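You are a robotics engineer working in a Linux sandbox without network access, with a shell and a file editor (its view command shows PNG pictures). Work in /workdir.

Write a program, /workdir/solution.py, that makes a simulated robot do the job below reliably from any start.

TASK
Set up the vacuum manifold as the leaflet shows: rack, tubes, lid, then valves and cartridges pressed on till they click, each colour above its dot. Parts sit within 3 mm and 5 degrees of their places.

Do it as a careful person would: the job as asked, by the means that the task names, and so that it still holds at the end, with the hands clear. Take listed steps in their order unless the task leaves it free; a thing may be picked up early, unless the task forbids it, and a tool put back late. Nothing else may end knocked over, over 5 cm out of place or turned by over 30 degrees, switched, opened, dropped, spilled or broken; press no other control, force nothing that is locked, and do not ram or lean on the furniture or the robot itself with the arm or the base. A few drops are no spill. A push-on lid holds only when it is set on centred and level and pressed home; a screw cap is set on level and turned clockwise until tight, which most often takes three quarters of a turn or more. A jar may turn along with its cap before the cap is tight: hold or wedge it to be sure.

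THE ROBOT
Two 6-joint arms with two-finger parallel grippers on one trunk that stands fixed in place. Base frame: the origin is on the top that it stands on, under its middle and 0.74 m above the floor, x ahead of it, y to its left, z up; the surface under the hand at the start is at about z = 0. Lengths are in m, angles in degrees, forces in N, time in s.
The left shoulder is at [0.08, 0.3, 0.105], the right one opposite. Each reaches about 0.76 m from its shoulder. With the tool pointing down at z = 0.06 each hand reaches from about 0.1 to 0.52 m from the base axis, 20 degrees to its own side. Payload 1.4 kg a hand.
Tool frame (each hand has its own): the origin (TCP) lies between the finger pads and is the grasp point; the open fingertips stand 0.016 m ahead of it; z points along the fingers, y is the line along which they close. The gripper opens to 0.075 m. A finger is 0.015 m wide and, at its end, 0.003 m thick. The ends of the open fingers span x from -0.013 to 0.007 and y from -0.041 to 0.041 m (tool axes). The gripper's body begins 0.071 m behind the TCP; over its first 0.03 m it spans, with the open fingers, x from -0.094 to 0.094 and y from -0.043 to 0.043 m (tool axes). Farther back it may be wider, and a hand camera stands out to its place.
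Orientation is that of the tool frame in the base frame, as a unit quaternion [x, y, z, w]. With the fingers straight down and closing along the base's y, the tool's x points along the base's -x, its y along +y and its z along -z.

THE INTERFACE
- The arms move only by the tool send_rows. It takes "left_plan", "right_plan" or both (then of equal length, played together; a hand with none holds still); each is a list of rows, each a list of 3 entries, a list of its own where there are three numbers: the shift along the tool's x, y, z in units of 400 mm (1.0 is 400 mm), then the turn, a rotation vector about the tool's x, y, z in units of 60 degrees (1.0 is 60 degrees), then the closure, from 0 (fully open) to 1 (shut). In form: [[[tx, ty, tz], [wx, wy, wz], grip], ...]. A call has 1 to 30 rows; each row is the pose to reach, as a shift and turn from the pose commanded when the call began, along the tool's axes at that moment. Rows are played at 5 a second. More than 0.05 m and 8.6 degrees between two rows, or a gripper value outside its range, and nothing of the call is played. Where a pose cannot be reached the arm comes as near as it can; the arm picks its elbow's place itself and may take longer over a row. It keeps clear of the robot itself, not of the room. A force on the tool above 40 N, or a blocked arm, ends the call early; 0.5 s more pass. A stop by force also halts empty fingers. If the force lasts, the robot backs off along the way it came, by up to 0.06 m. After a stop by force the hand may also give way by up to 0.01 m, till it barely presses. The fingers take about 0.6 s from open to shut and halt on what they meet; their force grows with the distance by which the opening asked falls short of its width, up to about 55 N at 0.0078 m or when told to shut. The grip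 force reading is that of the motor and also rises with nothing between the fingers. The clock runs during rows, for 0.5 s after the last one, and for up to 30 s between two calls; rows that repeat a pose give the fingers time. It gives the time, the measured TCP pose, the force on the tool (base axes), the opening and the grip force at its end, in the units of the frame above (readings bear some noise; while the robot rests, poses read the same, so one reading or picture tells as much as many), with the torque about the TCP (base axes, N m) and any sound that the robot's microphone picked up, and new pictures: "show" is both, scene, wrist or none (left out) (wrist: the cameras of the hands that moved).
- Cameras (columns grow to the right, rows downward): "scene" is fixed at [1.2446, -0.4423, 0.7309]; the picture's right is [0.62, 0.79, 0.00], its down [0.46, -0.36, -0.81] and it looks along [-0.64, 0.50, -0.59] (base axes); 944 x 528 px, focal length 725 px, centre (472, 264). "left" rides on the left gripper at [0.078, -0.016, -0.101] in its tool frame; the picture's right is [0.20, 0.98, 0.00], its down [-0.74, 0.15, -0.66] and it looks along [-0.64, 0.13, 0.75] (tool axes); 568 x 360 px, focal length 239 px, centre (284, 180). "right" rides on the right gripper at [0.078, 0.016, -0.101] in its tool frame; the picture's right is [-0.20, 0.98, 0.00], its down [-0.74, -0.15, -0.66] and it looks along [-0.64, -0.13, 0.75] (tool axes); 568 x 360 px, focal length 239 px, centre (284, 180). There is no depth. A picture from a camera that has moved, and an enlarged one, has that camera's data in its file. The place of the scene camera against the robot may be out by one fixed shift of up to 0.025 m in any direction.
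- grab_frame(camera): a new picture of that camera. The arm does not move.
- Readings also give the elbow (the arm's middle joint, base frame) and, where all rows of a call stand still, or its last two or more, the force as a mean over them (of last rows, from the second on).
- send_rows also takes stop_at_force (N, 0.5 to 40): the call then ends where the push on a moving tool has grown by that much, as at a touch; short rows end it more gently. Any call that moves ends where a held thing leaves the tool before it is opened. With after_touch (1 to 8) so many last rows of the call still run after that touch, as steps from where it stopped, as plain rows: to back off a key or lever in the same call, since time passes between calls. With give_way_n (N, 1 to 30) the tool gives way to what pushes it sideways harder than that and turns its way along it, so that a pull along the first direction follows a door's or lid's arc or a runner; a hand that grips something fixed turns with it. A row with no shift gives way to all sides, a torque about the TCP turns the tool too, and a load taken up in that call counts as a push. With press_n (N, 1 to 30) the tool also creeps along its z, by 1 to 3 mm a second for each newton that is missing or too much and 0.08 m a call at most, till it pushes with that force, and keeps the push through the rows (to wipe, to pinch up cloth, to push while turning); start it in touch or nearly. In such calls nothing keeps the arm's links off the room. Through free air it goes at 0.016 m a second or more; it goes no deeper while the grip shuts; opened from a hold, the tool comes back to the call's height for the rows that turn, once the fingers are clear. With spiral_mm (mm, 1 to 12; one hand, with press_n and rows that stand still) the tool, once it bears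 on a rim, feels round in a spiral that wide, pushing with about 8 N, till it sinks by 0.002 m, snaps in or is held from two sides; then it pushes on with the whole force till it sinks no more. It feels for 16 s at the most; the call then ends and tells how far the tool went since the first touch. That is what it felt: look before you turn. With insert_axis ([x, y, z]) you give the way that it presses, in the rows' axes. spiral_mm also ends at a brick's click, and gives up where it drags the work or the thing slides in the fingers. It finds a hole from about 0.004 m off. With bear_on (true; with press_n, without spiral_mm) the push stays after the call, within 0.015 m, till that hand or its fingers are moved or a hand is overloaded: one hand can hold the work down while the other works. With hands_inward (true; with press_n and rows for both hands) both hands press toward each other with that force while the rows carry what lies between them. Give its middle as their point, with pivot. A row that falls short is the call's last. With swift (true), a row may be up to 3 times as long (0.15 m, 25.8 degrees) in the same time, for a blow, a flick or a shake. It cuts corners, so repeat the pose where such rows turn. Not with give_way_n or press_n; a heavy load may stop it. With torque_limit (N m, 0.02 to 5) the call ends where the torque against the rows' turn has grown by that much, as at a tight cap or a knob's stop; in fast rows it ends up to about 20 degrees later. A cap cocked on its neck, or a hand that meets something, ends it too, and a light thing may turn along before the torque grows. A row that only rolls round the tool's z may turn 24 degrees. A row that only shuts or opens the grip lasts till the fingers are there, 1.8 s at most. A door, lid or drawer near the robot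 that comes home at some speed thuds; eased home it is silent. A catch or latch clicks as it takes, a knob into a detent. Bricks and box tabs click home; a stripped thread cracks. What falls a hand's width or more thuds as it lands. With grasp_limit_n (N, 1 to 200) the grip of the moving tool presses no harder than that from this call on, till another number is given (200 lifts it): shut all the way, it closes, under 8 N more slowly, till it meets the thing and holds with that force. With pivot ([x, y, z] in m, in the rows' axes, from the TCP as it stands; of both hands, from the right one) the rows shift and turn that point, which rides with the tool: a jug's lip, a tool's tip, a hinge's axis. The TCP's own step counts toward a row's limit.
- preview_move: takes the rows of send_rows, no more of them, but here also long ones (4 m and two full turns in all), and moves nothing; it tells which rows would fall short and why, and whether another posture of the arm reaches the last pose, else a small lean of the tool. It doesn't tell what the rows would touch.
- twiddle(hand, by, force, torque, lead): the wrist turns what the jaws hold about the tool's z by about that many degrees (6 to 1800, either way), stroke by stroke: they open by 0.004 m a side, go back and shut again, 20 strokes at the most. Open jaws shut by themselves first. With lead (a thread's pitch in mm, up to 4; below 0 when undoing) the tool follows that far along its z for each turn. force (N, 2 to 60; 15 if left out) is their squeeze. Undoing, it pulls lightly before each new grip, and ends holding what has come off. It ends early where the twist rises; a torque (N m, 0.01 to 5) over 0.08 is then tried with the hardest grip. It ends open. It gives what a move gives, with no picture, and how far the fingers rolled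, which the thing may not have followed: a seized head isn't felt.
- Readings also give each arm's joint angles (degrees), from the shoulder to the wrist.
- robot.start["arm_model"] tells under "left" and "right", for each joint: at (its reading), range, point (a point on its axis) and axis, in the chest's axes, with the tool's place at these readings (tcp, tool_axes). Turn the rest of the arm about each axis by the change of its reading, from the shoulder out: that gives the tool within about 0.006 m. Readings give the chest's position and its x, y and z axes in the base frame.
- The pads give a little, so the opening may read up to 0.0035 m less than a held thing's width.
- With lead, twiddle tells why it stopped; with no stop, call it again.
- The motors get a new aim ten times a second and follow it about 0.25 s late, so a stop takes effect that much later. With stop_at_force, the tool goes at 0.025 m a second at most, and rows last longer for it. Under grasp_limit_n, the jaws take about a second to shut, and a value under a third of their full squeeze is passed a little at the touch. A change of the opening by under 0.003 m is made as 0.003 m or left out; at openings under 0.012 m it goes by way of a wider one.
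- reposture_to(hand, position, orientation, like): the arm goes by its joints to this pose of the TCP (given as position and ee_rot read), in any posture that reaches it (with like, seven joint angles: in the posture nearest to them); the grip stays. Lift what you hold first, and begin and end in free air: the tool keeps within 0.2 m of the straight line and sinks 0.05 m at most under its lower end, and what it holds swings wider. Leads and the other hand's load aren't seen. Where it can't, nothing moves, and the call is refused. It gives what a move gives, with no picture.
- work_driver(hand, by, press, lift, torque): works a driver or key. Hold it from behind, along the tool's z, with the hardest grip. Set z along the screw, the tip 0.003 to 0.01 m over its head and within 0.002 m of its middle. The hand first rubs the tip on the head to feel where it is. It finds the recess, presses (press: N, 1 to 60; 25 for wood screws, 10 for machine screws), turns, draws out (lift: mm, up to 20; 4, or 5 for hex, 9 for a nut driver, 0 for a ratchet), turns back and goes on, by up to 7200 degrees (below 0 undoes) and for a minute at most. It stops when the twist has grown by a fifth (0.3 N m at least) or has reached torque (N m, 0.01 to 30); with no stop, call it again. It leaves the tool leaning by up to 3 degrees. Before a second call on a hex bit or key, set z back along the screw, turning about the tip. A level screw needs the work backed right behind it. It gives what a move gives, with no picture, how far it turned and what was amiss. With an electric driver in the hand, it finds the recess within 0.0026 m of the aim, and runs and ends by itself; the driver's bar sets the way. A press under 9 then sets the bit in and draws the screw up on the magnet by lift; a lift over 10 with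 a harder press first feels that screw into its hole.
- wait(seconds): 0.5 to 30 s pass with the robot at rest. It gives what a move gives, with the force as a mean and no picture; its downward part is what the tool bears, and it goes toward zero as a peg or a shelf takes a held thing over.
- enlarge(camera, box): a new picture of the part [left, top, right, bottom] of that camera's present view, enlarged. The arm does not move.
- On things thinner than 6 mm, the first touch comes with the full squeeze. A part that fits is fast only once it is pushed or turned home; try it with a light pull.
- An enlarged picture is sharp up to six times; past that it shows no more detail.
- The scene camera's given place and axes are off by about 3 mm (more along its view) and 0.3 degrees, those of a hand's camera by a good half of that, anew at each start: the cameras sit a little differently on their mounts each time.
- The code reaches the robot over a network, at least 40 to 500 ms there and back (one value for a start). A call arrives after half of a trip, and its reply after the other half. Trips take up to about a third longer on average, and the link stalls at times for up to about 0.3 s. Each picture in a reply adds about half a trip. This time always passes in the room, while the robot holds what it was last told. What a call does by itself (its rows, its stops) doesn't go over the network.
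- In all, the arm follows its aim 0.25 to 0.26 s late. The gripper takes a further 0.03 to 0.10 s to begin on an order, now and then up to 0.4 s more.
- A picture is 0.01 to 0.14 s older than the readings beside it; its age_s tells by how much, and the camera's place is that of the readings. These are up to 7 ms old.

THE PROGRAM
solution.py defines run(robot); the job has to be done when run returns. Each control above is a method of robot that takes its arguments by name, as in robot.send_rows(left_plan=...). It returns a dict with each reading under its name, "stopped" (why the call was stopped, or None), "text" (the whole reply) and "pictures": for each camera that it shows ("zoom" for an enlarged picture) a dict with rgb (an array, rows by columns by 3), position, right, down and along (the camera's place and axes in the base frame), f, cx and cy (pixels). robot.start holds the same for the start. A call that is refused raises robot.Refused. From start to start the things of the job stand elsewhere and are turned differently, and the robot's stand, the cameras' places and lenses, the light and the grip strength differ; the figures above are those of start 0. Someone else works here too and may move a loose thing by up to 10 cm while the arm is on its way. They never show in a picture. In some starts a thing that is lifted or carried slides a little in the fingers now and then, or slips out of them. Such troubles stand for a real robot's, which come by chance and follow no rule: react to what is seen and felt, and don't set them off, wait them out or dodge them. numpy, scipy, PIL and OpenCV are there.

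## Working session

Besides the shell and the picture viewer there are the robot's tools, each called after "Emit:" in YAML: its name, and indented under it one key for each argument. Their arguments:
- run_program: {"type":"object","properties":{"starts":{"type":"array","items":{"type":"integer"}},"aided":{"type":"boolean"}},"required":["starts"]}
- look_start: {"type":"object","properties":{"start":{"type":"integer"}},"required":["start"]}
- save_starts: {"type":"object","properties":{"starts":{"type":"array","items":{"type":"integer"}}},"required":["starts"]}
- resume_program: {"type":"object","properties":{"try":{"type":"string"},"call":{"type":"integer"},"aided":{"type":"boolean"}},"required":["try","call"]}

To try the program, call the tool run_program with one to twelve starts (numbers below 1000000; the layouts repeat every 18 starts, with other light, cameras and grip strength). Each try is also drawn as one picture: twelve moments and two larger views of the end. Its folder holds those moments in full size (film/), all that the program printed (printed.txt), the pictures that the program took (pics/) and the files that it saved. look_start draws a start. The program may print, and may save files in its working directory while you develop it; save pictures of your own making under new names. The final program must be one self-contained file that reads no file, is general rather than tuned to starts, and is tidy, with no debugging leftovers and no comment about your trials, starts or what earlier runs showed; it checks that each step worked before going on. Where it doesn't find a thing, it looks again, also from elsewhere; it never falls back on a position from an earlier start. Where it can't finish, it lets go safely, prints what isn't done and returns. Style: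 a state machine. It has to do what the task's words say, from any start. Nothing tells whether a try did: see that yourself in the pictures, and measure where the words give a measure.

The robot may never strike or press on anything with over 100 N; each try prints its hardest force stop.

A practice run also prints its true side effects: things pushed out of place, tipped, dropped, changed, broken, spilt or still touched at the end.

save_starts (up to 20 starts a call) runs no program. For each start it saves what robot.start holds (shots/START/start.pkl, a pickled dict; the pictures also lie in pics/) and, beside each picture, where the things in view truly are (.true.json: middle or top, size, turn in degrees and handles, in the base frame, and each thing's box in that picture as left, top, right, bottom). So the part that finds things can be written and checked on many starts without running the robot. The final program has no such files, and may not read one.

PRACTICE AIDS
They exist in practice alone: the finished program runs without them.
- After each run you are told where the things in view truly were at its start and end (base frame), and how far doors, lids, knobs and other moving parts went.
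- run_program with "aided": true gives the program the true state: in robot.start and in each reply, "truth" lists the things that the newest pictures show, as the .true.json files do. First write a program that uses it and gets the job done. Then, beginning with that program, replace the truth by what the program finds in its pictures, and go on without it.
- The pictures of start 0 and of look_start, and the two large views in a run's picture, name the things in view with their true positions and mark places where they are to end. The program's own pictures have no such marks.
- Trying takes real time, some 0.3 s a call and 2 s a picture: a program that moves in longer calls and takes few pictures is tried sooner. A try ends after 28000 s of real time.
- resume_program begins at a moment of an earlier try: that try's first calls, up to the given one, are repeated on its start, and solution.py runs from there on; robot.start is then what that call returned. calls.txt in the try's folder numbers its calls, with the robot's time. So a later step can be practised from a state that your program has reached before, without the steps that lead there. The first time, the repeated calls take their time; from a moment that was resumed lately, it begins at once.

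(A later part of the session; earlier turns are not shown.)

```bash
cd /workdir; cat src/80_task.py
```

```text
# ---------------------------------------------------------------------------------------------
# The job, as a state machine: each state does one step, checks it, and names the next state
# ---------------------------------------------------------------------------------------------

PARKED = (60, -30, 75, 82, 0, 0)
OVERVIEWS = ((0, -20, 115, 68, 43, -98), (17, -2, 89, 69, 51, -73), (-6, -11, 47, 71, 11, 105),
             (-1, 31, 50, 55, 43, 109), (-55, -25, 124, 41, -37, 70))
MOUTHS = {"rack": (112 * MM,), "tube": (56 * MM, 16 * MM), "lid": (LID_SEAT,), "valve": (TIP,), "cartridge": (TIP,)}
TOLERANCES = {"rack": spread((1, 1, 3), (1.2, 1.2, 0.5)), "tube": spread((1.3, 1.3, 3), (2, 2, 8)),
              "lid": spread((1, 1, 3), (1.2, 1.2, 0.5)), "valve": spread((0.6, 0.6, 2.5), (1.5, 1.5, 8)),
              "cartridge": spread((0.6, 0.6, 2.5), (1.5, 1.5, 8))}
SQUEEZE = {"tube": 30}
PUSHES = FULL_PUSH + np.array([-1, 2, 5, 8, 11])


def seated_pose(thing):
    """Where a thing has to get, turned about its axis as it is now if that is free."""
    holder, seat = seat_on(thing.world, thing)
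    spin = yaw_of(inverse(holder.pose()) @ thing.pose())
    return holder.pose() @ seat @ turn(2, {"lid": 0, "rack": np.pi * np.round(spin / np.pi)}.get(thing.kind, spin))


class Job:
    MOST_PICKS, MOST_SEARCHES, MOST_SETBACKS = 16, 9, 40

    def __init__(self, robot):
        self.robot, self.world, self.random = robot, World(robot.start), np.random.default_rng(0)
        self.eyes = Eyes(robot, self.world, self.random)
        self.arms = {hand: Arm(robot, self.world, hand, self.random) for hand in SIDES}
        self.thing, self.arm = self.world.rack, self.arms["left"]
        self.errand = self.stance = self.stopped = None
        self.tries = collections.Counter()

    def run(self, state):
        while state:
            try:
                state = state()
            except (Setback, self.robot.Refused) as setback:
                print(f"Setback: {setback}")
                self.stopped = setback.arm if isinstance(setback, Stopped) else None
                state = self.recover if self.count("setbacks") < self.MOST_SETBACKS + 8 else None
        undone = [thing.name for thing in self.pending()]
        print("Not in place: " + ", ".join(undone) if undone else "The manifold is set up.")

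    # Helpers

    def count(self, *key):
        self.tries[key] += 1
        return self.tries[key]

    def giving_up(self):
        return self.tries["setbacks", ] >= self.MOST_SETBACKS

    def order(self):
        """The things in the leaflet's order; of a kind the farthest comes first, so that none is in the way."""
        world = self.world
        colours = sorted(COLOURS, key=lambda colour: -norm(carry(world.tank.pose(), (PORT_X[colour], 0, 0))))
        parts = {kind: [world.parts[kind, colour] for colour in colours] for kind in LENGTH}
        return [world.rack] + parts["tube"] + [world.lid] + parts["valve"] + parts["cartridge"]

    def pending(self):
        """The things that haven't been fitted, or are no longer seen to be."""
        return [thing for thing in self.order()
                if not (thing.fitted and thing.known and is_near(seated_pose(thing), thing.pose(), 6 * MM, 12 * DEG))]

    def seat_ready(self):
        """Whether all is in place that comes before the present thing."""
        return self.world.tank.known and self.pending()[0].kind == self.thing.kind and not self.giving_up()

    def missing(self):
        """What has to be looked for: things that aren't known, and the tank while it may be the other way round."""
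        world = self.world
        return [thing for thing in [world.tank] + self.order() + [world.stand, world.leaflet, world.board]
                if not thing.known or thing is world.tank and thing.sureness < SURE / 3]

    def park(self, hand):
        if travel(self.world.arms[hand].joints(), mirrored(hand, PARKED)) > 0.05:
            self.arms[hand].travel_to(mirrored(hand, PARKED))

    def go(self, hand, goal):
        """Takes an arm to a posture; the other arm makes way if it has to."""
        postures = np.linspace(self.world.arms[hand].joints(), goal, 20)
        if self.tries["failures", self.thing] > 1 or not arms_apart(self.world, hand, postures).all():
            self.park(other(hand))
        self.arms[hand].travel_to(goal)

    def watch(self, hand, points):
        """Takes an idle arm to where its camera shows some points."""
        goal = self.eyes.lookout(hand, points)
        if travel(self.world.arms[hand].joints(), goal) > 0.01:
            self.arms[hand].travel_to(goal)

    def seat_pose(self):
        return seated_pose(self.thing)

    def tool_over_seat(self, height):
        return self.seat_pose() @ shift(z=height) @ inverse(self.thing.local)

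    def height_over_seat(self):
        return (inverse(self.seat_pose()) @ self.thing.pose())[2, 3]

    def release_height(self):
        """How far over its seat the present thing is to be let go."""
        return ENTRY[self.thing.kind] - self.stance.lift

    def in_socket(self):
        return self.thing.kind in PUSH_FITS and is_near(self.seat_pose(), self.thing.pose(), TIP - 2 * MM, 8 * DEG)

    def come_in(self):
        """Brings the hand the last way to its stance."""
        arm, stance = self.arm, self.stance
        arm.settle(shift(*stance.way) @ stance.tool, np.zeros(3), spread(2.5, 3), 2)
        arm.glide(stance.tool)
        if arm.settle(stance.tool, np.zeros(3), spread(1.3, 2.5), 2) > 4:
            raise Setback(f"the fingers don't get to the {self.thing.name}")

    def holding(self):
        return self.arm.held() and self.arm.opening() > max(self.stance.width - 6 * MM, 1.2 * MM)

    def check_grip(self):
        if not self.holding():
            raise Setback(f"the {self.thing.name} isn't in the fingers")

    def expect_jostling(self):
        """What the present thing touches on its way in may shift a little."""
        for holder in seat_on(self.world, self.thing)[0].lineage():
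            holder.loosen(SEATED.get(holder.kind, 6 * RESTING))

    def look_at_work(self, sought=()):
        """Looks at the present thing with all three cameras."""
        thing, hand = self.thing, self.arm.hand
        focus = thing.middle() - (0.02 if thing.kind in PUSH_FITS else 0.05) * UP
        span = 0.26 if thing.kind in PUSH_FITS else 0.42
        views = [self.eyes.whole(hand)] + [self.eyes.close_up(camera, focus, span) for camera in ("scene", other(hand))]
        return observe(self.world, views, sought)

    def look_around(self, sought):
        """Looks at the whole bench, with each hand's camera from where it is."""
        halves = (0.58, 0.22)[:1 + any(thing.colour for thing in sought)]
        views = [self.eyes.whole(camera) for camera in self.world.cameras]
        views += [self.eyes.close_up("scene", (x, 0.07, 0.03), 0.7) for x in halves]
        observe(self.world, views, sought, ANYWHERE)

    # States

    def survey(self):
        """Looks over the bench from several sides, which also shows how the arms and cameras are off."""
        world, overview = self.world, self.tries["overviews", ]
        if overview == len(OVERVIEWS):
            return self.choose
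        for hand, arm in self.arms.items():
            arm.travel_to(mirrored(hand, OVERVIEWS[overview]))
        if not world.things():
            observe(world, [self.eyes.whole("scene")], [world.stand], ANYWHERE)
        self.look_around([thing for thing in world.large if not thing.known])
        self.count("overviews")
        return self.survey

    def choose(self):
        """Takes the next thing in order; of a kind, one that is hard to see or to get at waits."""
        world, pending = self.world, self.pending()
        if self.giving_up():
            return self.leave
        if not pending:
            return self.review if self.count("reviews") == 1 else self.leave
        self.thing = min((thing for thing in pending if thing.kind == pending[0].kind),
                         key=lambda thing: self.tries["inspections", thing] // 2 + self.tries["searches", thing] // 3)
        if any(thing in (self.thing, world.tank) or self.tries["searches", thing] < 2 for thing in self.missing()):
            return self.search
        self.errand = Errand(world, self.thing, self.random)
        return self.reach

    def search(self):
        """Looks for what is missing, each time from other places."""
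        missing = sorted(self.missing(), key=lambda thing: thing not in (self.world.tank, self.thing))
        attempt = [self.count("searches", thing) for thing in missing][0]
        if attempt > self.MOST_SEARCHES and missing[0] in (self.thing, self.world.tank):
            print(f"The {missing[0].name} can't be found.")
            return self.leave
        for hand in self.arm.hand, other(self.arm.hand):
            if attempt % 3:
                self.go(hand, mirrored(hand, OVERVIEWS[(attempt - 1) % len(OVERVIEWS)]))
            else:
                self.watch(hand, missing[0].middle() + 0.04 * ring(UP, 6))
        self.look_around([thing for thing in missing if not thing.known])
        for thing in set(missing) - set(self.missing()):
            self.tries["searches", thing] = 0
        return self.choose

    def reach(self):
        """Brings an open hand close to the thing, and sees whether it still is where it was."""
        thing, world = self.thing, self.world
        if self.count("picks", thing) > self.MOST_PICKS:
            print(f"The {thing.name} can't be put in place.")
            return self.leave
        stance = self.errand.first_move(self.tries["failures", thing], self.tries["inspections", thing])
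        if not stance:
            return self.inspect
        self.stance, self.arm = stance, self.arms[stance.hand]
        planned = untwisted(thing, thing.pose())
        if abs(self.arm.opening() - stance.opening) > 1.5 * MM:
            self.arm.set_opening(stance.opening)
        self.go(stance.hand, world.joints_for(stance.hand, shift(*stance.way) @ stance.tool))
        views = [self.eyes.whole(stance.hand), self.eyes.close_up("scene", thing.middle(), 0.2 + 2 * thing.reach)]
        observe(world, views, [thing])
        if not thing.known or thing not in self.pending() or not self.seat_ready():
            return self.choose
        moved = untwisted(thing, thing.pose()) @ inverse(planned)
        if thing.kind == "rack" and moved[0, 0] < 0:
            moved = thing.pose() @ turn(2, np.pi) @ inverse(planned)
        if not is_near(stance.tool, moved @ stance.tool, 6 * MM, 6 * DEG):
            return self.reach
        if stance.stroke.any():
            return self.push_out
        self.stance = stance._replace(pose=moved @ stance.pose, tool=moved @ stance.tool)
        return self.grasp

    def inspect(self):
        """No grasp is in reach: takes a closer look at how the thing lies."""
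        hand = list(SIDES)[self.count("inspections", self.thing) % 2]
        self.park(other(hand))
        self.watch(hand, carry(self.thing.pose(), self.thing.skin[::10]))
        views = [self.eyes.close_up(camera, self.thing.middle(), 0.35) for camera in (hand, "scene")]
        observe(self.world, views, [self.thing])
        return self.choose

    def push_out(self):
        """Pushes the thing out into the open."""
        thing, arm, stance = self.thing, self.arm, self.stance
        self.come_in()
        arm.glide(shift(*stance.stroke) @ stance.tool, stride=5 * MM, free_air=False)
        arm.glide(shift(*stance.way - 5 * MM * unit(stance.stroke)) @ arm.tool())
        thing.put(shift(*stance.stroke) @ thing.pose(), spread(5, 10))
        return self.inspect

    def grasp(self):
        """Closes the fingers on the thing and lifts it, unless it only has to be pressed home."""
        thing, arm, stance = self.thing, self.arm, self.stance
        self.come_in()
        arm.set_opening(0, grasp_limit_n=SQUEEZE.get(thing.kind, 200))
        if abs(arm.opening() - stance.width + 1 * MM) > 3.2 * MM:
            thing.known = False
            raise Setback(f"the fingers missed the {thing.name}")
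        off = twist_of(inverse(arm.tool()) @ stance.tool) * (SLIDING > 0)
        unsure = np.sqrt(np.diag(self.world.doubt(thing, arm.frame, arm.tool()))) * (SLIDING > 0)
        thing.put(arm.tool() @ nudge(off) @ inverse(stance.tool) @ stance.pose, np.hypot(unsure, SLIDING / 3) + GRIPPED,
                  arm.frame, arm.tool())
        thing.fitted, arm.clicked, self.tries["carries", ] = False, False, 0
        if self.in_socket():
            return self.press
        arm.glide(shift(z=stance.lift) @ arm.tool())
        self.check_grip()
        return self.carry

    def carry(self):
        """Takes the thing over its seat, or over a free spot from where it can be taken better."""
        thing, arm = self.thing, self.arm
        seat_open = self.count("carries") <= 5 and self.seat_ready()
        stance, at_seat = self.errand.put_down(arm.hand, seat_open)
        if not stance or self.tries["carries", ] > 8:
            return self.set_down
        self.stance = stance
        self.go(arm.hand, self.world.joints_for(arm.hand, shift(z=stance.lift) @ stance.tool))
        self.check_grip()
        return self.align if at_seat else self.lay_down

    def lay_down(self):
        """Lays the thing on the free spot."""
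        thing, arm, stance = self.thing, self.arm, self.stance
        views = [self.eyes.whole(arm.hand), self.eyes.close_up("scene", thing.middle(), 0.3 + 2 * thing.reach)]
        observe(self.world, views)
        tool = stance.pose @ inverse(thing.local)
        if not is_near(tool, stance.tool, 4 * MM, 6 * DEG):
            return self.carry
        arm.glide(shift(z=-3 * MM) @ tool, stride=5 * MM, free_air=False)
        pose = shift(*(thing.middle() - carry(stance.pose, thing.centre))[:2]) @ stance.pose
        gaps = carry(pose, thing.skin)[:, 2].min() - np.array([0, TANK_RIM - LID_SEAT])
        thing.put(shift(z=-np.abs(gaps).min()) @ pose, 2 * freedom(thing, pose))
        arm.let_go(stance.opening, stance.way)
        return self.reach if self.seat_ready() else self.choose

    def set_down(self):
        """No planned spot can be reached: lowers the thing on to what is under it."""
        thing, arm = self.thing, self.arm
        tools = shift(z=-np.arange(0, 0.4, 2 * MM)) @ arm.tool()
        postures = self.world.joints_for(arm.hand, tools)
        postures = postures[:1 + np.cumprod(joint_margin(postures[1:]) > 0).sum()]
        gaps = Room(self.world, self.world.obstacles(thing)).clearance(arm.hand, postures, arm.opening(), 0.0, thing)
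        arm.glide(tools[np.cumprod(gaps[1:] > GRAZE).sum()], free_air=False)
        thing.put(thing.pose(), spread(5, 10))
        thing.known = False
        arm.let_go(arm.opening() + 14 * MM, 0.03 * unit(UP - arm.tool()[:3, 2]))
        return self.choose

    def align(self):
        """Holds the thing just over the mouth of its seat, by sight."""
        thing, arm, mouth = self.thing, self.arm, MOUTHS[self.thing.kind][0]
        around_mouth = np.vstack([6 * MM * ring(UP, 4) + height * UP for height in (mouth, mouth + 25 * MM)])
        self.watch(other(arm.hand), carry(self.seat_pose(), around_mouth))
        for look in range(2):
            self.look_at_work()
            if not self.seat_ready():
                raise Setback(f"the seat of the {thing.name} isn't seen in its place")
            if not is_near(self.tool_over_seat(self.release_height()), self.stance.tool, 8 * MM, 6 * DEG):
                return self.back_out
            if not look:
                arm.glide(self.tool_over_seat(mouth + 6 * MM))
            arm.settle(self.tool_over_seat(mouth + 6 * MM), thing.local[:3, 3], TOLERANCES[thing.kind], 4)
            self.check_grip()
        return self.set_on if thing.kind in PUSH_FITS else self.insert

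    def insert(self):
        """Lowers the thing into its seat; where it catches on a rim, it feels around for the way in."""
        thing, arm = self.thing, self.arm
        self.expect_jostling()
        lowest = self.release_height()
        past_mouths = [mouth - 14 * MM for mouth in MOUTHS[thing.kind] if mouth - 14 * MM > lowest + 5 * MM]
        for height in past_mouths + [lowest + 2 * MM]:
            arm.glide(self.tool_over_seat(height), stride=5 * MM, free_air=False)
            for radius in (2.5 * MM, 5 * MM, None):
                if self.height_over_seat() < height + 8.5 * MM:
                    break
                if not radius:
                    return self.back_out
                arm.feel_around(self.tool_over_seat(self.height_over_seat() - 12 * MM), thing.pose(), radius,
                                0 if thing.colour else radius / thing.reach)
                arm.glide(self.tool_over_seat(height), stride=5 * MM, free_air=False)
        self.check_grip()
        if thing.kind == "rack":
            self.look_at_work()
        arm.settle(self.tool_over_seat(lowest + 2 * MM), thing.local[:3, 3], TOLERANCES[thing.kind], 3)
        return self.release

    def set_on(self):
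        """Sets the tip of a push fit on its socket, which has to hold it up."""
        self.expect_jostling()
        self.arm.glide(self.tool_over_seat(-2 * MM), stride=4 * MM, free_air=False)
        return self.press if 1 * MM < self.height_over_seat() < TIP + 5 * MM else self.back_out

    def press(self):
        """Presses a push fit till it clicks.  One that sticks halfway would take the lid along, so it is let go."""
        arm = self.arm
        for push, force in enumerate(PUSHES):
            on_rim = self.height_over_seat() > TIP - 2.5 * MM
            if on_rim and push > 2 or not self.holding():
                break
            if on_rim and push:
                arm.feel_around(self.tool_over_seat(-6 * MM), self.thing.pose(), (1 + 2 * push) * MM, 0.0)
            arm.press(force)
            if arm.clicked:
                return self.release
        return self.release if self.in_socket() else self.back_out

    def back_out(self):
        """The thing didn't go in, or has shifted in the fingers: lifts it for another try."""
        rise = max(ENTRY[self.thing.kind] - self.height_over_seat(), 0)
        self.arm.glide(shift(z=rise) @ self.arm.tool(), free_air=False)
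        self.check_grip()
        return self.carry

    def release(self):
        """Lets go of the seated thing."""
        thing, holder, pose = self.thing, seat_on(self.world, self.thing)[0], self.seat_pose()
        thing.put(pose, SEATED[thing.kind], holder, pose)
        thing.fitted = self.arm.clicked or thing.kind not in PUSH_FITS
        self.arm.let_go(self.stance.opening, self.stance.way)
        return self.verify

    def verify(self):
        """Looks whether the thing sits where it should; if need be, again from elsewhere."""
        thing = self.thing
        if thing not in self.look_at_work([thing]):
            self.watch(self.arm.hand, carry(self.seat_pose(), thing.skin[::10]))
            self.look_at_work([thing])
        if thing.known and thing.kind not in PUSH_FITS:
            thing.fitted = is_near(self.seat_pose(), thing.pose(), 3 * MM, 5 * DEG)
        if thing in self.pending():
            raise Setback(f"the {thing.name} doesn't sit in its place")
        thing.put(thing.pose(), SEATED[thing.kind] / 2, seat_on(self.world, thing)[0], thing.pose())
        self.world.tank.regroup()
        return self.choose

    def recover(self):
        """Gets the hands out of trouble after a setback."""
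        thing, arm = self.thing, self.arm
        self.count("failures", thing)
        if self.holding() and (arm.clicked or self.in_socket()):
            return self.release
        if arm.held() and not self.holding():
            thing.put(shift(z=-carry(thing.pose(), thing.skin)[:, 2].min()) @ thing.pose(), spread(5, 10))
            thing.known, thing.sureness = False, 0.0
            return self.choose
        if not arm.held() and arm.closure == 1:
            arm.let_go(self.stance.opening, self.stance.way)
        elif self.stopped:
            self.stopped.back_off()
        if arm.held():
            return self.carry
        return self.inspect if self.errand and thing.known and self.tries["failures", thing] % 2 else self.survey

    def review(self):
        """Looks the finished work over once more."""
        for hand in self.arm.hand, other(self.arm.hand):
            self.go(hand, mirrored(hand, OVERVIEWS[1]))
        world = self.world
        views = [self.eyes.close_up(camera, world.lid.middle() + 0.04 * UP, 0.4) for camera in world.cameras]
        observe(world, views, [world.parts["cartridge", colour] for colour in COLOURS])
        return self.choose

    def leave(self):
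        """Takes the hands clear."""
        for hand in self.arm.hand, other(self.arm.hand):
            self.park(hand)


def run(robot):
    job = Job(robot)
    job.run(job.survey)
```

```bash
cd /workdir; cat src/50_find.py
```

```text
# ---------------------------------------------------------------------------------------------
# Finding things, and keeping track of them
# ---------------------------------------------------------------------------------------------

WORK_AREA = np.array([[-0.05, -0.33], [0.85, 0.42]])
NEARBY, ANYWHERE = 0.14, 2.0
SURE = 150.0
RESTING = spread((0.25, 0.25, 0.02), (0.01, 0.01, 0.12))
GRIPPED = spread(0.15, 0.3)
SLIDING = spread((2, 0, 2), (0, 4, 0))
SEATED = {"rack": spread((1.2, 1.2, 0.3), (0.1, 0.1, 0.6)), "lid": spread((1, 1, 0.6), (0.2, 0.1, 0.5)),
          "tube": spread((0.8, 0.8, 0.3), 0.8), "valve": spread((0.2, 0.2, 0.7), 0.5),
          "cartridge": spread((0.4, 0.4, 0.7), 0.8)}
STEADY_LEANS = {"tube": (0.0, 90 * DEG), "valve": (0.0, 90 * DEG, np.pi), "cartridge": (0.0, 87.3 * DEG)}
PROPPED_LEANS = (65 * DEG, 77 * DEG, 101 * DEG)


def in_work_area(points):
    return ((points[..., :2] > WORK_AREA[0]) & (points[..., :2] < WORK_AREA[1])).all(-1)


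def over_tank(tank, points):
    return (np.abs(carry(inverse(tank.pose()), points)[..., :2]) < (0.1, 0.045)).all(-1)


def distances(shapes, points, within=0.05):
    """Distance from each point to the bench or the nearest hard solid; exact only up to `within`."""
    every = points.reshape(-1, 3)
    out = np.minimum(every[:, 2], within)
    low, high = every.min(0) - within, every.max(0) + within
    for _, pose, solids in shapes:
        hard = [solid for solid in solids if solid.hard]
        centres, reaches = carry(pose, np.array([s.centre for s in hard])), np.array([[s.reach] for s in hard])
        close = ((centres + reaches > low) & (centres - reaches < high)).all(1)
        if close.any():
            local = carry(inverse(pose), every)
            for solid in itertools.compress(hard, close):
                near = np.flatnonzero(norm(local - solid.centre) < solid.reach + out)
                out[near] = np.minimum(out[near], solid.distance(local[near]))
    return out.reshape(points.shape[:-1])


def climb(merit, pose, axes, covariance, rounds=6, count=140):
    """Improves a pose by drawing twists (in the given axes) ever closer around the best ones."""
    random, mean = np.random.default_rng(1), np.zeros(6)
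    for left in range(rounds, 0, -1):
        twists = random.multivariate_normal(mean, covariance, count, method="eigh", check_valid="ignore")
        twists[0] = mean
        elite = twists[np.argsort(-merit(axes @ nudge(twists) @ inverse(axes) @ pose, left / rounds))[:count // 10]]
        mean, covariance = elite[:count // 30].mean(0), np.cov(elite.T) + 0.12 * covariance
    best = axes @ nudge(mean) @ inverse(axes) @ pose
    return merit(best[None], 0.0)[0], best


def seat_on(world, thing, colour=None):
    """The thing that a thing belongs on, and its pose there."""
    if thing.kind == "rack":
        return world.tank, shift(z=TANK_FLOOR)
    if thing.kind == "lid":
        return world.tank, shift(z=TANK_RIM - LID_SEAT)
    colour = colour or thing.colour
    if thing.kind == "tube":
        facing = np.sign(world.rack.pose()[:3, 0] @ world.tank.pose()[:3, 0])
        return world.rack, shift(facing * PORT_X[colour], 0, RACK_FLOOR)
    if thing.kind == "valve":
        return world.lid, shift(PORT_X[colour], 0, LID_TOP - TIP)
    return world.parts["valve", colour], shift(z=LENGTH["valve"] - TIP)


def sockets(world, thing):
    """Each known place that is made to take a thing, as its holder and the thing's pose there."""
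    seats = []
    if thing.colour:
        depth = RAIL_TOP["valve"] - TIP if thing.kind == "valve" else BOARD_TOP
        seats += [(world.stand, seat) for seat in shift(SLOT_X, SLOT_Y[thing.kind], depth)]
        seats += [seat_on(world, thing, colour) for colour in COLOURS]
    elif thing.kind in ("rack", "lid"):
        seats += [(world.tank, seat_on(world, thing)[1] @ turn(2, yaw)) for yaw in (0, np.pi)]
    return [(holder, holder.pose() @ seat) for holder, seat in seats if holder.known and lean_of(holder.pose()) < 0.2]


def freedom(thing, pose):
    """How far a pose from a search may be off, in the base's axes."""
    if thing.kind in ("rack", "lid"):
        return spread((3, 3, 1.5), (1.2, 1.2, 2)) if lean_of(pose) < 9 * DEG else spread(3.5, 3.5)
    if not thing.colour:
        return spread(thing.reach / MM / 30 * np.array([1, 1, 0]), (0, 0, 2))
    if np.abs(lean_of(pose) - np.array(STEADY_LEANS[thing.kind])).min() < 1.2 * DEG:
        return spread((1.5, 1.5, 0), (0, 0, 6 * np.sin(lean_of(pose))))
    return spread(1.5, (4, 4, 6))


def suppose(thing, parent, pose):
    """Puts a thing where a search suggests."""
    if parent is thing.world.bench:
        thing.put(pose, 1.5 * freedom(thing, pose) + spread(0.15, 0.4 if thing.colour else 0.02))
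    elif isinstance(parent, Thing):
        thing.put(pose, SEATED[thing.kind], parent, pose)
    else:
        thing.put(pose, SLIDING + GRIPPED, parent, parent.pose())
    for member in set(thing.family()) - {thing}:
        member.loosen(SEATED[member.kind])


class Finder:
    """Searches the present views for things that the model lacks."""

    def __init__(self, world, views):
        self.world, self.views = world, views
        self.backdrops = [Backdrop(view, world.shapes(view.camera)) for view in views]

    def evidence(self, thing, poses, blur_mm=0.0, count=Aspects.COUNT):
        """Sums for, against and at best (first axis), over plain and coloured points (second axis)."""
        sums = np.zeros((3, 2, len(poses)))
        for backdrop in self.backdrops:
            for part in np.array_split(np.arange(len(poses)), len(poses) * count // 40000 + 1):
                *terms, coloured = backdrop.weigh(thing, poses[part], blur_mm, count)
                sums[:, :, part] += [[(term * ~coloured).sum(1), (term * coloured).sum(1)] for term in terms]
        return sums

    def support(self, thing, poses, blur_mm=0.0, count=Aspects.COUNT):
        """By how much the thing would explain the views better, and by how much it could at best."""
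        pro, against, shown = self.evidence(thing, poses, blur_mm, count)
        gain = pro - against
        if thing.kind in ("cartridge", "lid"):
            return np.minimum(gain.sum(0), 0.15 * gain.sum(0) + 4 * gain.min(0)), shown.sum(0)
        return gain.sum(0), shown.sum(0)

    def unrest(self, thing, poses, coarseness=0.0):
        """A penalty for poses in which a thing would float, or sink into something."""
        skin = thinned(thing.skin, 45) if thing.colour else np.vstack([thinned(thing.skin, 120), thing.corners])
        points = carry(poses, skin)
        gaps = distances(self.world.still_shapes([thing]), points, 0.02) / MM
        if not thing.colour:
            afloat = np.minimum(gaps, (points[..., 2] - BOARD_TOP) / MM).min(1)
            return np.maximum(np.maximum(afloat, -gaps.min(1)) - 2 - 3 * coarseness, 0) * 0.08
        upper = skin[:, 2] > thing.centre[2] + 4 * MM
        higher_end = np.maximum(gaps[:, upper].min(1), gaps[:, ~upper].min(1))
        afloat = np.where(np.abs(poses[:, 2, 2]) > 0.95, gaps.min(1), higher_end)
        return (np.maximum(afloat - 1.5, 0) + np.maximum(-gaps.min(1) - 1.5, 0)) * 0.08

    def large_seeds(self, thing):
        insets = ((0.8, 0.35), (0.2, -0.15)) if thing.kind == "leaflet" else ((0.2, 0.1), (-0.05, -0.03))
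        low, high = WORK_AREA + insets
        span = {"rack": np.pi, "board": np.pi / 2, "leaflet": np.pi / 3}.get(thing.kind, 2 * np.pi)
        x, y, yaw = grid(np.arange(low[0], high[0], 0.02), np.arange(low[1], high[1], 0.02),
                         np.arange(-span / 2, span / 2, 15 * DEG))
        seeds, tank = flat(x, y, BOARD_TOP / 2 if thing.kind in ("rack", "lid") else 0.0, yaw), self.world.tank
        if thing.kind == "lid" and tank.known:
            seeds[over_tank(tank, seeds[:, :3, 3]), 2, 3] = TANK_RIM - LID_SEAT
        return seeds

    def fallen_seeds(self, thing, count=40000):
        """Poses around a thing's last one, at any lean, on the bench or on the tank's rim."""
        random, tank = np.random.default_rng(3), self.world.tank
        heading, spin = random.uniform(0, 2 * np.pi, (2, count))
        x, y = random.normal(thing.middle()[:2], 50 * MM, (count, 2)).T
        poses = flat(x, y, 0.0, heading) @ turn(1, np.pi * random.random(count)) @ turn(2, spin)
        on_rim = over_tank(tank, poses[:, :3, 3]) & (random.random(count) < 0.5)
        poses = poses @ shift(*-thing.centre)
        ground = on_rim * (TANK_RIM - random.uniform(0, 1.5 * LID_SEAT, count))
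        return shift(z=ground - carry(poses, thing.corners)[..., 2].min(1)) @ poses

    def part_seeds(self, thing, count=1500):
        """Standing and lying poses that put a part's coloured band on pixels that nothing explains."""
        random, paint, seeds = np.random.default_rng(2), PAINT[thing.colour], [np.zeros((0, 4, 4))]
        for backdrop in self.backdrops:
            view, behind = backdrop.view, backdrop.points()
            explained = ndimage.binary_dilation((backdrop.paint == paint).reshape(-1, backdrop.rows)).ravel()
            row, column = np.nonzero(view.classes(1)[..., paint::VEILED].max(-1) > 150)
            cell = backdrop.cell(column, row)
            veiled = backdrop.classes()[cell] >= VEILED
            free = ~explained[cell] & ~np.isin(backdrop.paint[cell], (PAINT["unknown"], PAINT["hand"], PAINT["paper"]))
            free &= (veiled | (view.classes(1)[row, column, paint] > 150)) & (backdrop.rays[cell, 2] < -0.2)
            if free.sum() < 6:
                continue
            pick = random.choice(np.flatnonzero(free), count)
            rays = view.rays(np.column_stack([column[pick], row[pick]]))
            leans = random.choice(3 * STEADY_LEANS[thing.kind][thing.kind != "valve":] + PROPPED_LEANS, count)
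            poses = turn(2, random.uniform(0, 2 * np.pi, count)) @ turn(1, leans)
            ground = np.choose(random.integers(3, size=count), [0, BOARD_TOP, behind[cell[pick], 2]])
            band = carry(poses, thing.solids[0].centre)
            height = ground - carry(poses, thing.skin)[..., 2].min(1) + band[:, 2]
            eye = view.pose[:3, 3]
            poses[:, :3, 3] = eye + rays * ((height - eye[2]) / rays[:, 2])[:, None] - band
            seeds.append(poses[in_work_area(poses[:, :3, 3])])
        return np.concatenate(seeds)

    def levelled(self, thing, pose):
        """A part that nearly lies flat, laid flat on what is under it."""
        lying, middle = STEADY_LEANS[thing.kind][1], carry(pose, thing.centre)
        if abs(lean_of(pose) - lying) * thing.reach > 4 * MM:
            return pose
        level = flat(*middle, np.arctan2(pose[1, 2], pose[0, 2])) @ turn(1, lying) @ shift(*-thing.centre)
        drops = carry(level, thing.skin)[:, 2].min() - np.array([0, BOARD_TOP])
        level = shift(z=-drops[np.abs(drops).argmin()]) @ level
        sunk = distances(self.world.still_shapes([thing]), carry(level, thing.skin)).min() < -1.5 * MM
        return pose if sunk or np.abs(drops).min() > 5 * MM else level

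    def candidates(self, thing, radius, loose):
        """The best places of a thing within a radius of its last one, as (merit, parent, pose), the best first."""
        blur_mm, last, held = 3 if thing.colour else 10, thing.pose(), self.world.in_hand(thing)

        def near(poses):
            moves = carry(poses, thing.centre) - carry(last, thing.centre)
            return norm(moves[..., :2]) < (radius if thing.parent else ANYWHERE)

        def merit(poses, coarseness):
            count = Aspects.COUNT if thing.kind == "board" else 120
            gains, bests = self.support(thing, poses, 0.6 * blur_mm * coarseness ** 2, count)
            if held:
                slips = twist_of(inverse(thing.parent.pose()) @ poses @ inverse(thing.local)) / (SLIDING + GRIPPED)
                return gains - 0.2 * bests - 0.03 * norm(slips)
            return gains - 0.2 * bests - self.unrest(thing, poses, coarseness)

        def steadiness(pose):
            return 0.78 if thing.colour and freedom(thing, pose).all() else 1

        def improve(pose):
            return climb(merit, pose, shift(*carry(pose, thing.centre)), np.diag((2.2 * freedom(thing, pose)) ** 2))

        def best_from(seeds, first=()):
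            seeds = seeds[near(seeds)]
            if len(seeds):
                seeds = seeds[np.argsort(-self.support(thing, seeds, blur_mm, 45)[0])[:500]]
                seeds = seeds[np.argsort(-merit(seeds, 1.0))]
            seeds = np.array([*first, *seeds])
            tips = thing.centre + np.outer((-thing.reach, thing.reach), UP if thing.colour else (1, 0, 0))
            for _ in range(5):
                if not len(seeds):
                    break
                value, pose = improve(seeds[0])
                if thing.colour and freedom(thing, seeds[0]).all():
                    value, pose = improve(self.levelled(thing, pose))
                yield value * steadiness(pose), self.world.bench, pose
                ends = carry(seeds, tips)
                seeds = seeds[norm((ends - ends[0]) * (1, 1, 5)).max(1) > 0.7 * thing.reach]

        if held:
            value, pose = climb(merit, last, thing.parent.pose(), np.diag((3 * SLIDING) ** 2), 8, 300)
            return [(value, thing.parent, pose)]
        found = []
        for holder, pose in (socket for socket in sockets(self.world, thing) if near(socket[1])):
            (gain,), (shown,) = self.support(thing, pose[None])
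            found.append((1.3 * gain - 0.2 * shown, holder, pose))
        if not loose:
            return sorted(found, key=lambda entry: -entry[0])
        lay_loose = thing.parent is self.world.bench or thing.parent and not thing.colour
        found += best_from(self.part_seeds(thing) if thing.colour else self.large_seeds(thing),
                           [last] if lay_loose else [])
        if thing.kind in ("rack", "lid") and thing.parent and radius == ANYWHERE:
            found += best_from(self.fallen_seeds(thing))
        if thing.kind == "stand":
            value, pose = improve(max(found, key=lambda entry: entry[0])[2] @ turn(2, np.pi))
            found.append((value, self.world.bench, pose))
        if thing.parent is self.world.bench:
            best = max(value for value, _, _ in found)
            if merit(last[None], 0.0)[0] > 0.3 * best:
                found.append((best * steadiness(last) - self.unrest(thing, last[None])[0], thing.parent, last))
        return sorted(found, key=lambda entry: -entry[0])

    def try_out(self, thing, parent, pose):
        """Fits a thing from a pose on.  Gives the filter's result and a merit, which is zero for a poor fit."""
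        suppose(thing, parent, pose)
        reaches = (2.5, 1.5, 1, 1) if thing.colour else (7, 5, 3, 2, 1.5, 1)
        posterior, tally = self.world.fit(self.views, reaches, thing.family())
        (gain,), (shown,) = self.support(thing, thing.pose()[None])
        fitting, count = edge_counts(tally.values(), thing.family())
        if fitting > 0.45 * count + 40 and self.agreement(thing) > 0.5:
            gain = max(gain, 0.21, 0.31 * shown)
        needed = 0.4 * count + 2 if thing.colour else least_share(thing) * count + 15
        good = (fitting > needed or thing.kind == "leaflet") and gain > max(0.2, 0.3 * shown)
        return posterior, gain * (0.5 + fitting / (count + 4)) * good

    def find(self, thing, radius, loose):
        """Puts a thing into the model if it is found in a socket or, with `loose`, anywhere else."""
        world, candidates, merits = self.world, self.candidates(thing, radius, loose), []
        mark, last = world.mark(), thing.pose()
        for value, parent, pose in candidates[:3]:
            if value > (max(0.04, 0.7 * candidates[0][0]) if merits else -0.2):
                merits.append(self.try_out(thing, parent, pose)[1] * max(value, 0.04))
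                world.rewind(mark)
        thing.known = False
        world.aim(self.views)
        if max(merits, default=0) > 0:
            world.accept(self.try_out(thing, *candidates[np.argmax(merits)][1:])[0])
            axis = 2 if thing.colour else 0
            facing, moved = thing.pose()[:3, axis] @ last[:3, axis], norm(thing.middle() - carry(last, thing.centre))
            thing.sureness *= np.sign(facing) * (abs(facing) > 0.8 and moved < 60 * MM)

    def include(self, thing):
        for backdrop, member in itertools.product(self.backdrops, thing.family()):
            backdrop.add(member.pose(), member.solids)

    def agreement(self, thing):
        """The share of a known thing that has its colours in the views; near one if little of it shows."""
        pro, _, shown = self.evidence(thing, thing.pose()[None])[:, 1 if thing.colour else 0:, 0].sum(1)
        return (pro + 0.15) / (shown + 0.15)


def edge_counts(tallies, things):
    """How many edges of some things fit, and how many there are."""
    return sum((tally[thing] for tally in tallies for thing in things if thing in tally), np.zeros(2))


def edge_share(tallies, things):
    """The share of edges that fit; a fair one if there are few."""
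    fitting, count = edge_counts(tallies, things)
    return (fitting + 20) / (count + 27)


def least_share(thing):
    """The share of a thing's edges that has to fit.  Half of a plain board's fit even if it is off, and
    half of the stand's if it is the other way round."""
    return {"board": 0.7, "stand": 0.6}.get(thing.kind, 0.45)


def edges_fit(tallies, thing):
    """Whether a thing's edges fit in each view and in all together, by themselves or along with what sits on it."""
    def share(things):
        return min(edge_share(tallies, things), *(edge_share([tally], things) + 0.08 for tally in tallies))

    return max(share([thing]), share(thing.family())) >= least_share(thing)


def both_ways(thing):
    """A thing's pose, and the one with its ends swapped that looks much the same."""
    swap = shift(z=2 * thing.solids[0].centre[2]) @ turn(1, np.pi) if thing.colour else turn(2, np.pi)
    return thing.pose(), thing.pose() @ swap


def weigh_both_ways(world, views, thing):
    """Adds what the views say about which way round a thing is, and turns it if they speak for that."""
    poses, middle = both_ways(thing), thing.middle()
    if thing.colour and abs(distances(world.still_shapes([thing]), carry(poses[1], thing.skin)).min()) > 5 * MM:
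        return
    for view in (view for view in views if carry(inverse(view.pose), middle)[2] > 0.08):
        steps = np.linspace(-1.3, 1.3, 64) * thing.reach * view.scale(middle)
        pixels = np.rint(view.project(middle) + np.stack(grid(steps, steps), -1)).astype(int)
        pixels = pixels[view.inside(pixels)]
        others = [shape for shape in world.shapes(view.camera) if shape[0] is not thing]
        for sign, pose in zip((1, -1), poses):
            kinds = Hits(others + [(thing, pose, thing.solids)], view.pose[:3, 3], view.rays(pixels)).classes()
            chances = view.classes()[pixels[:, 1], pixels[:, 0], kinds] / 255
            thing.sureness += sign * chances.sum() * min(steps[1] - steps[0], 2) ** 2 / 4
    if thing.sureness < 0:
        thing.put(poses[1], freedom(thing, poses[1]) / 2)
        thing.sureness *= -1


def pull_in(world, views, things):
    """Where a hand's camera seems too far off for matching edges, sets the error states by a coarse search.
    Tells whether that was so."""
    wanted, anchor, moved = {}, world.bench, False
    for view in views:
        camera, axes = world.cameras[view.camera], shift(*carry(view.pose, 0.25 * UP))
        if camera in wanted or view.camera == "scene":
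            wanted.setdefault(camera, inverse(view.pose) @ anchor.pose())
            continue
        backdrop = Backdrop(view, [shape for shape in world.shapes(view.camera) if shape[0] not in things])
        shown = [thing for thing in things if backdrop.weigh(thing, thing.pose()[None])[2].sum() > 0.15]
        covariance = 2 * world.doubt(things[0], camera, axes) + np.diag(spread(2, 0.3) ** 2)

        def merit(moves, coarseness):
            weighed = [backdrop.weigh(thing, moves @ thing.pose(), 12 * coarseness ** 2, 100) for thing in shown]
            twists = twist_of(inverse(axes) @ moves @ axes)
            surprise = (twists @ np.linalg.inv(covariance) * twists).sum(1)
            return sum((pro - against).sum(1) for pro, against, _, _ in weighed) - 0.015 * surprise

        value, move = climb(merit, np.eye(4), axes, covariance, 8, 300)
        better = value > 1.15 * merit(np.eye(4)[None], 0.0)[0] + 0.2
        wanted[camera] = inverse(view.pose) @ (move if better else np.eye(4)) @ anchor.pose()
        moved |= better
    jacobian = np.vstack([world.relative_jacobian(things[0], camera, np.eye(4)) for camera in wanted])
    noise = np.diag(np.tile(spread(0.2, 0.03) ** 2, len(wanted)))
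    gain = world.covariance @ jacobian.T @ np.linalg.inv(jacobian @ world.covariance @ jacobian.T + noise)
    first = inverse(anchor.pose()) @ things[0].pose()
    for _ in range(3):
        moves = np.array([camera.pose() @ seen @ first @ inverse(things[0].pose()) for camera, seen in wanted.items()])
        world.error += gain @ twist_of(moves).ravel()
    return moved


def track(world, views, guess=0.0):
    """Fits the known things to views, but for views from a hand that won't fit at all."""
    landmarks = [thing for thing in world.things() if not world.in_hand(thing) and thing is not world.leaflet]
    fits = []
    for coarse in (False, True):
        world.guess(views, guess)
        if not coarse or landmarks and views and pull_in(world, views, landmarks):
            fits.append((*world.fit(views), world.error.copy()))
    posterior, tally, error = max(fits, key=lambda fit: edge_counts(fit[1].values(), world.things()) @ (1, -0.3))
    world.guess(views, error)
    sound = [view for view in views if view.camera == "scene" or edge_share([tally[view]], landmarks) > 0.4]
    return (posterior, tally) if sound == views else track(world, sound, guess)


def seek(world, views, radii, plausible):
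    """Searches for things, each within its radius; a plausible one that isn't found stays where it was.
    A loose tube shows little but its band, which other parts have too, so it is the last to be looked for."""
    finder, found = Finder(world, views), []
    tubes = [(thing, True) for thing in radii if thing.kind == "tube"]
    for thing, loose in [(thing, thing.kind != "tube") for thing in radii] + tubes:
        rivals = [part for part in world.parts.values() if part.colour == thing.colour and part is not thing]
        if thing.known or (thing, loose) in tubes and not thing.parent and not all(part.known for part in rivals):
            continue
        finder.find(thing, radii[thing], loose)
        if thing.known:
            found.append(thing)
        elif loose and thing in plausible:
            thing.known = all(norm(part.band() - thing.band()) > 12 * MM for part in rivals if part in found)
        if thing.known:
            finder.include(thing)
    return found


def observe(world, views, sought=(), radius=NEARBY):
    """Brings the model up to date with present views.  Sought things are searched for anew, and so is any
    loose thing that isn't where it was; one that is plainly gone becomes unknown.  Gives the things found."""
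    for thing in world.things():
        if world.in_hand(thing):
            thing.loosen(SLIDING / 4, thing.parent.pose())
        elif thing.parent is world.bench:
            thing.loosen(RESTING, shift(*thing.middle()))
    mark, (posterior, tally) = world.mark(), track(world, views)
    finder = Finder(world, list(tally))
    agreement = {thing: finder.agreement(thing) for thing in world.things()}
    mistakable = [part.colour for part in sought if part.kind == "cartridge" and not part.parent]

    def in_doubt(thing):
        if thing.fitted and thing is not world.lid:
            return False
        mistaken = thing.colour in mistakable and thing.parent is world.bench
        return mistaken or agreement[thing] < 0.5 or not edges_fit(tally.values(), thing)

    doubted = [thing for thing in world.things() if thing in sought or in_doubt(thing)]
    for thing in doubted:
        thing.known = False
    world.accept(track(world, list(tally))[0] if doubted else posterior)
    world.aim(views)
    radii = {thing: radius if thing in sought else NEARBY
             for thing in world.everything if thing in sought or thing in doubted}
    found = seek(world, views, radii, [thing for thing in doubted if agreement[thing] > 0.4 or world.in_hand(thing)])
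    if found:
        world.guess(views, world.rewind(mark, found))
        for thing in found:
            suppose(thing, thing.parent, thing.pose())
        world.accept(track(world, views, world.error.copy())[0])
    for thing in world.things():
        if thing.kind in ("tank", "lid", "valve") and thing.parent is world.bench and thing.sureness < SURE:
            weigh_both_ways(world, views, thing)
    return found
```

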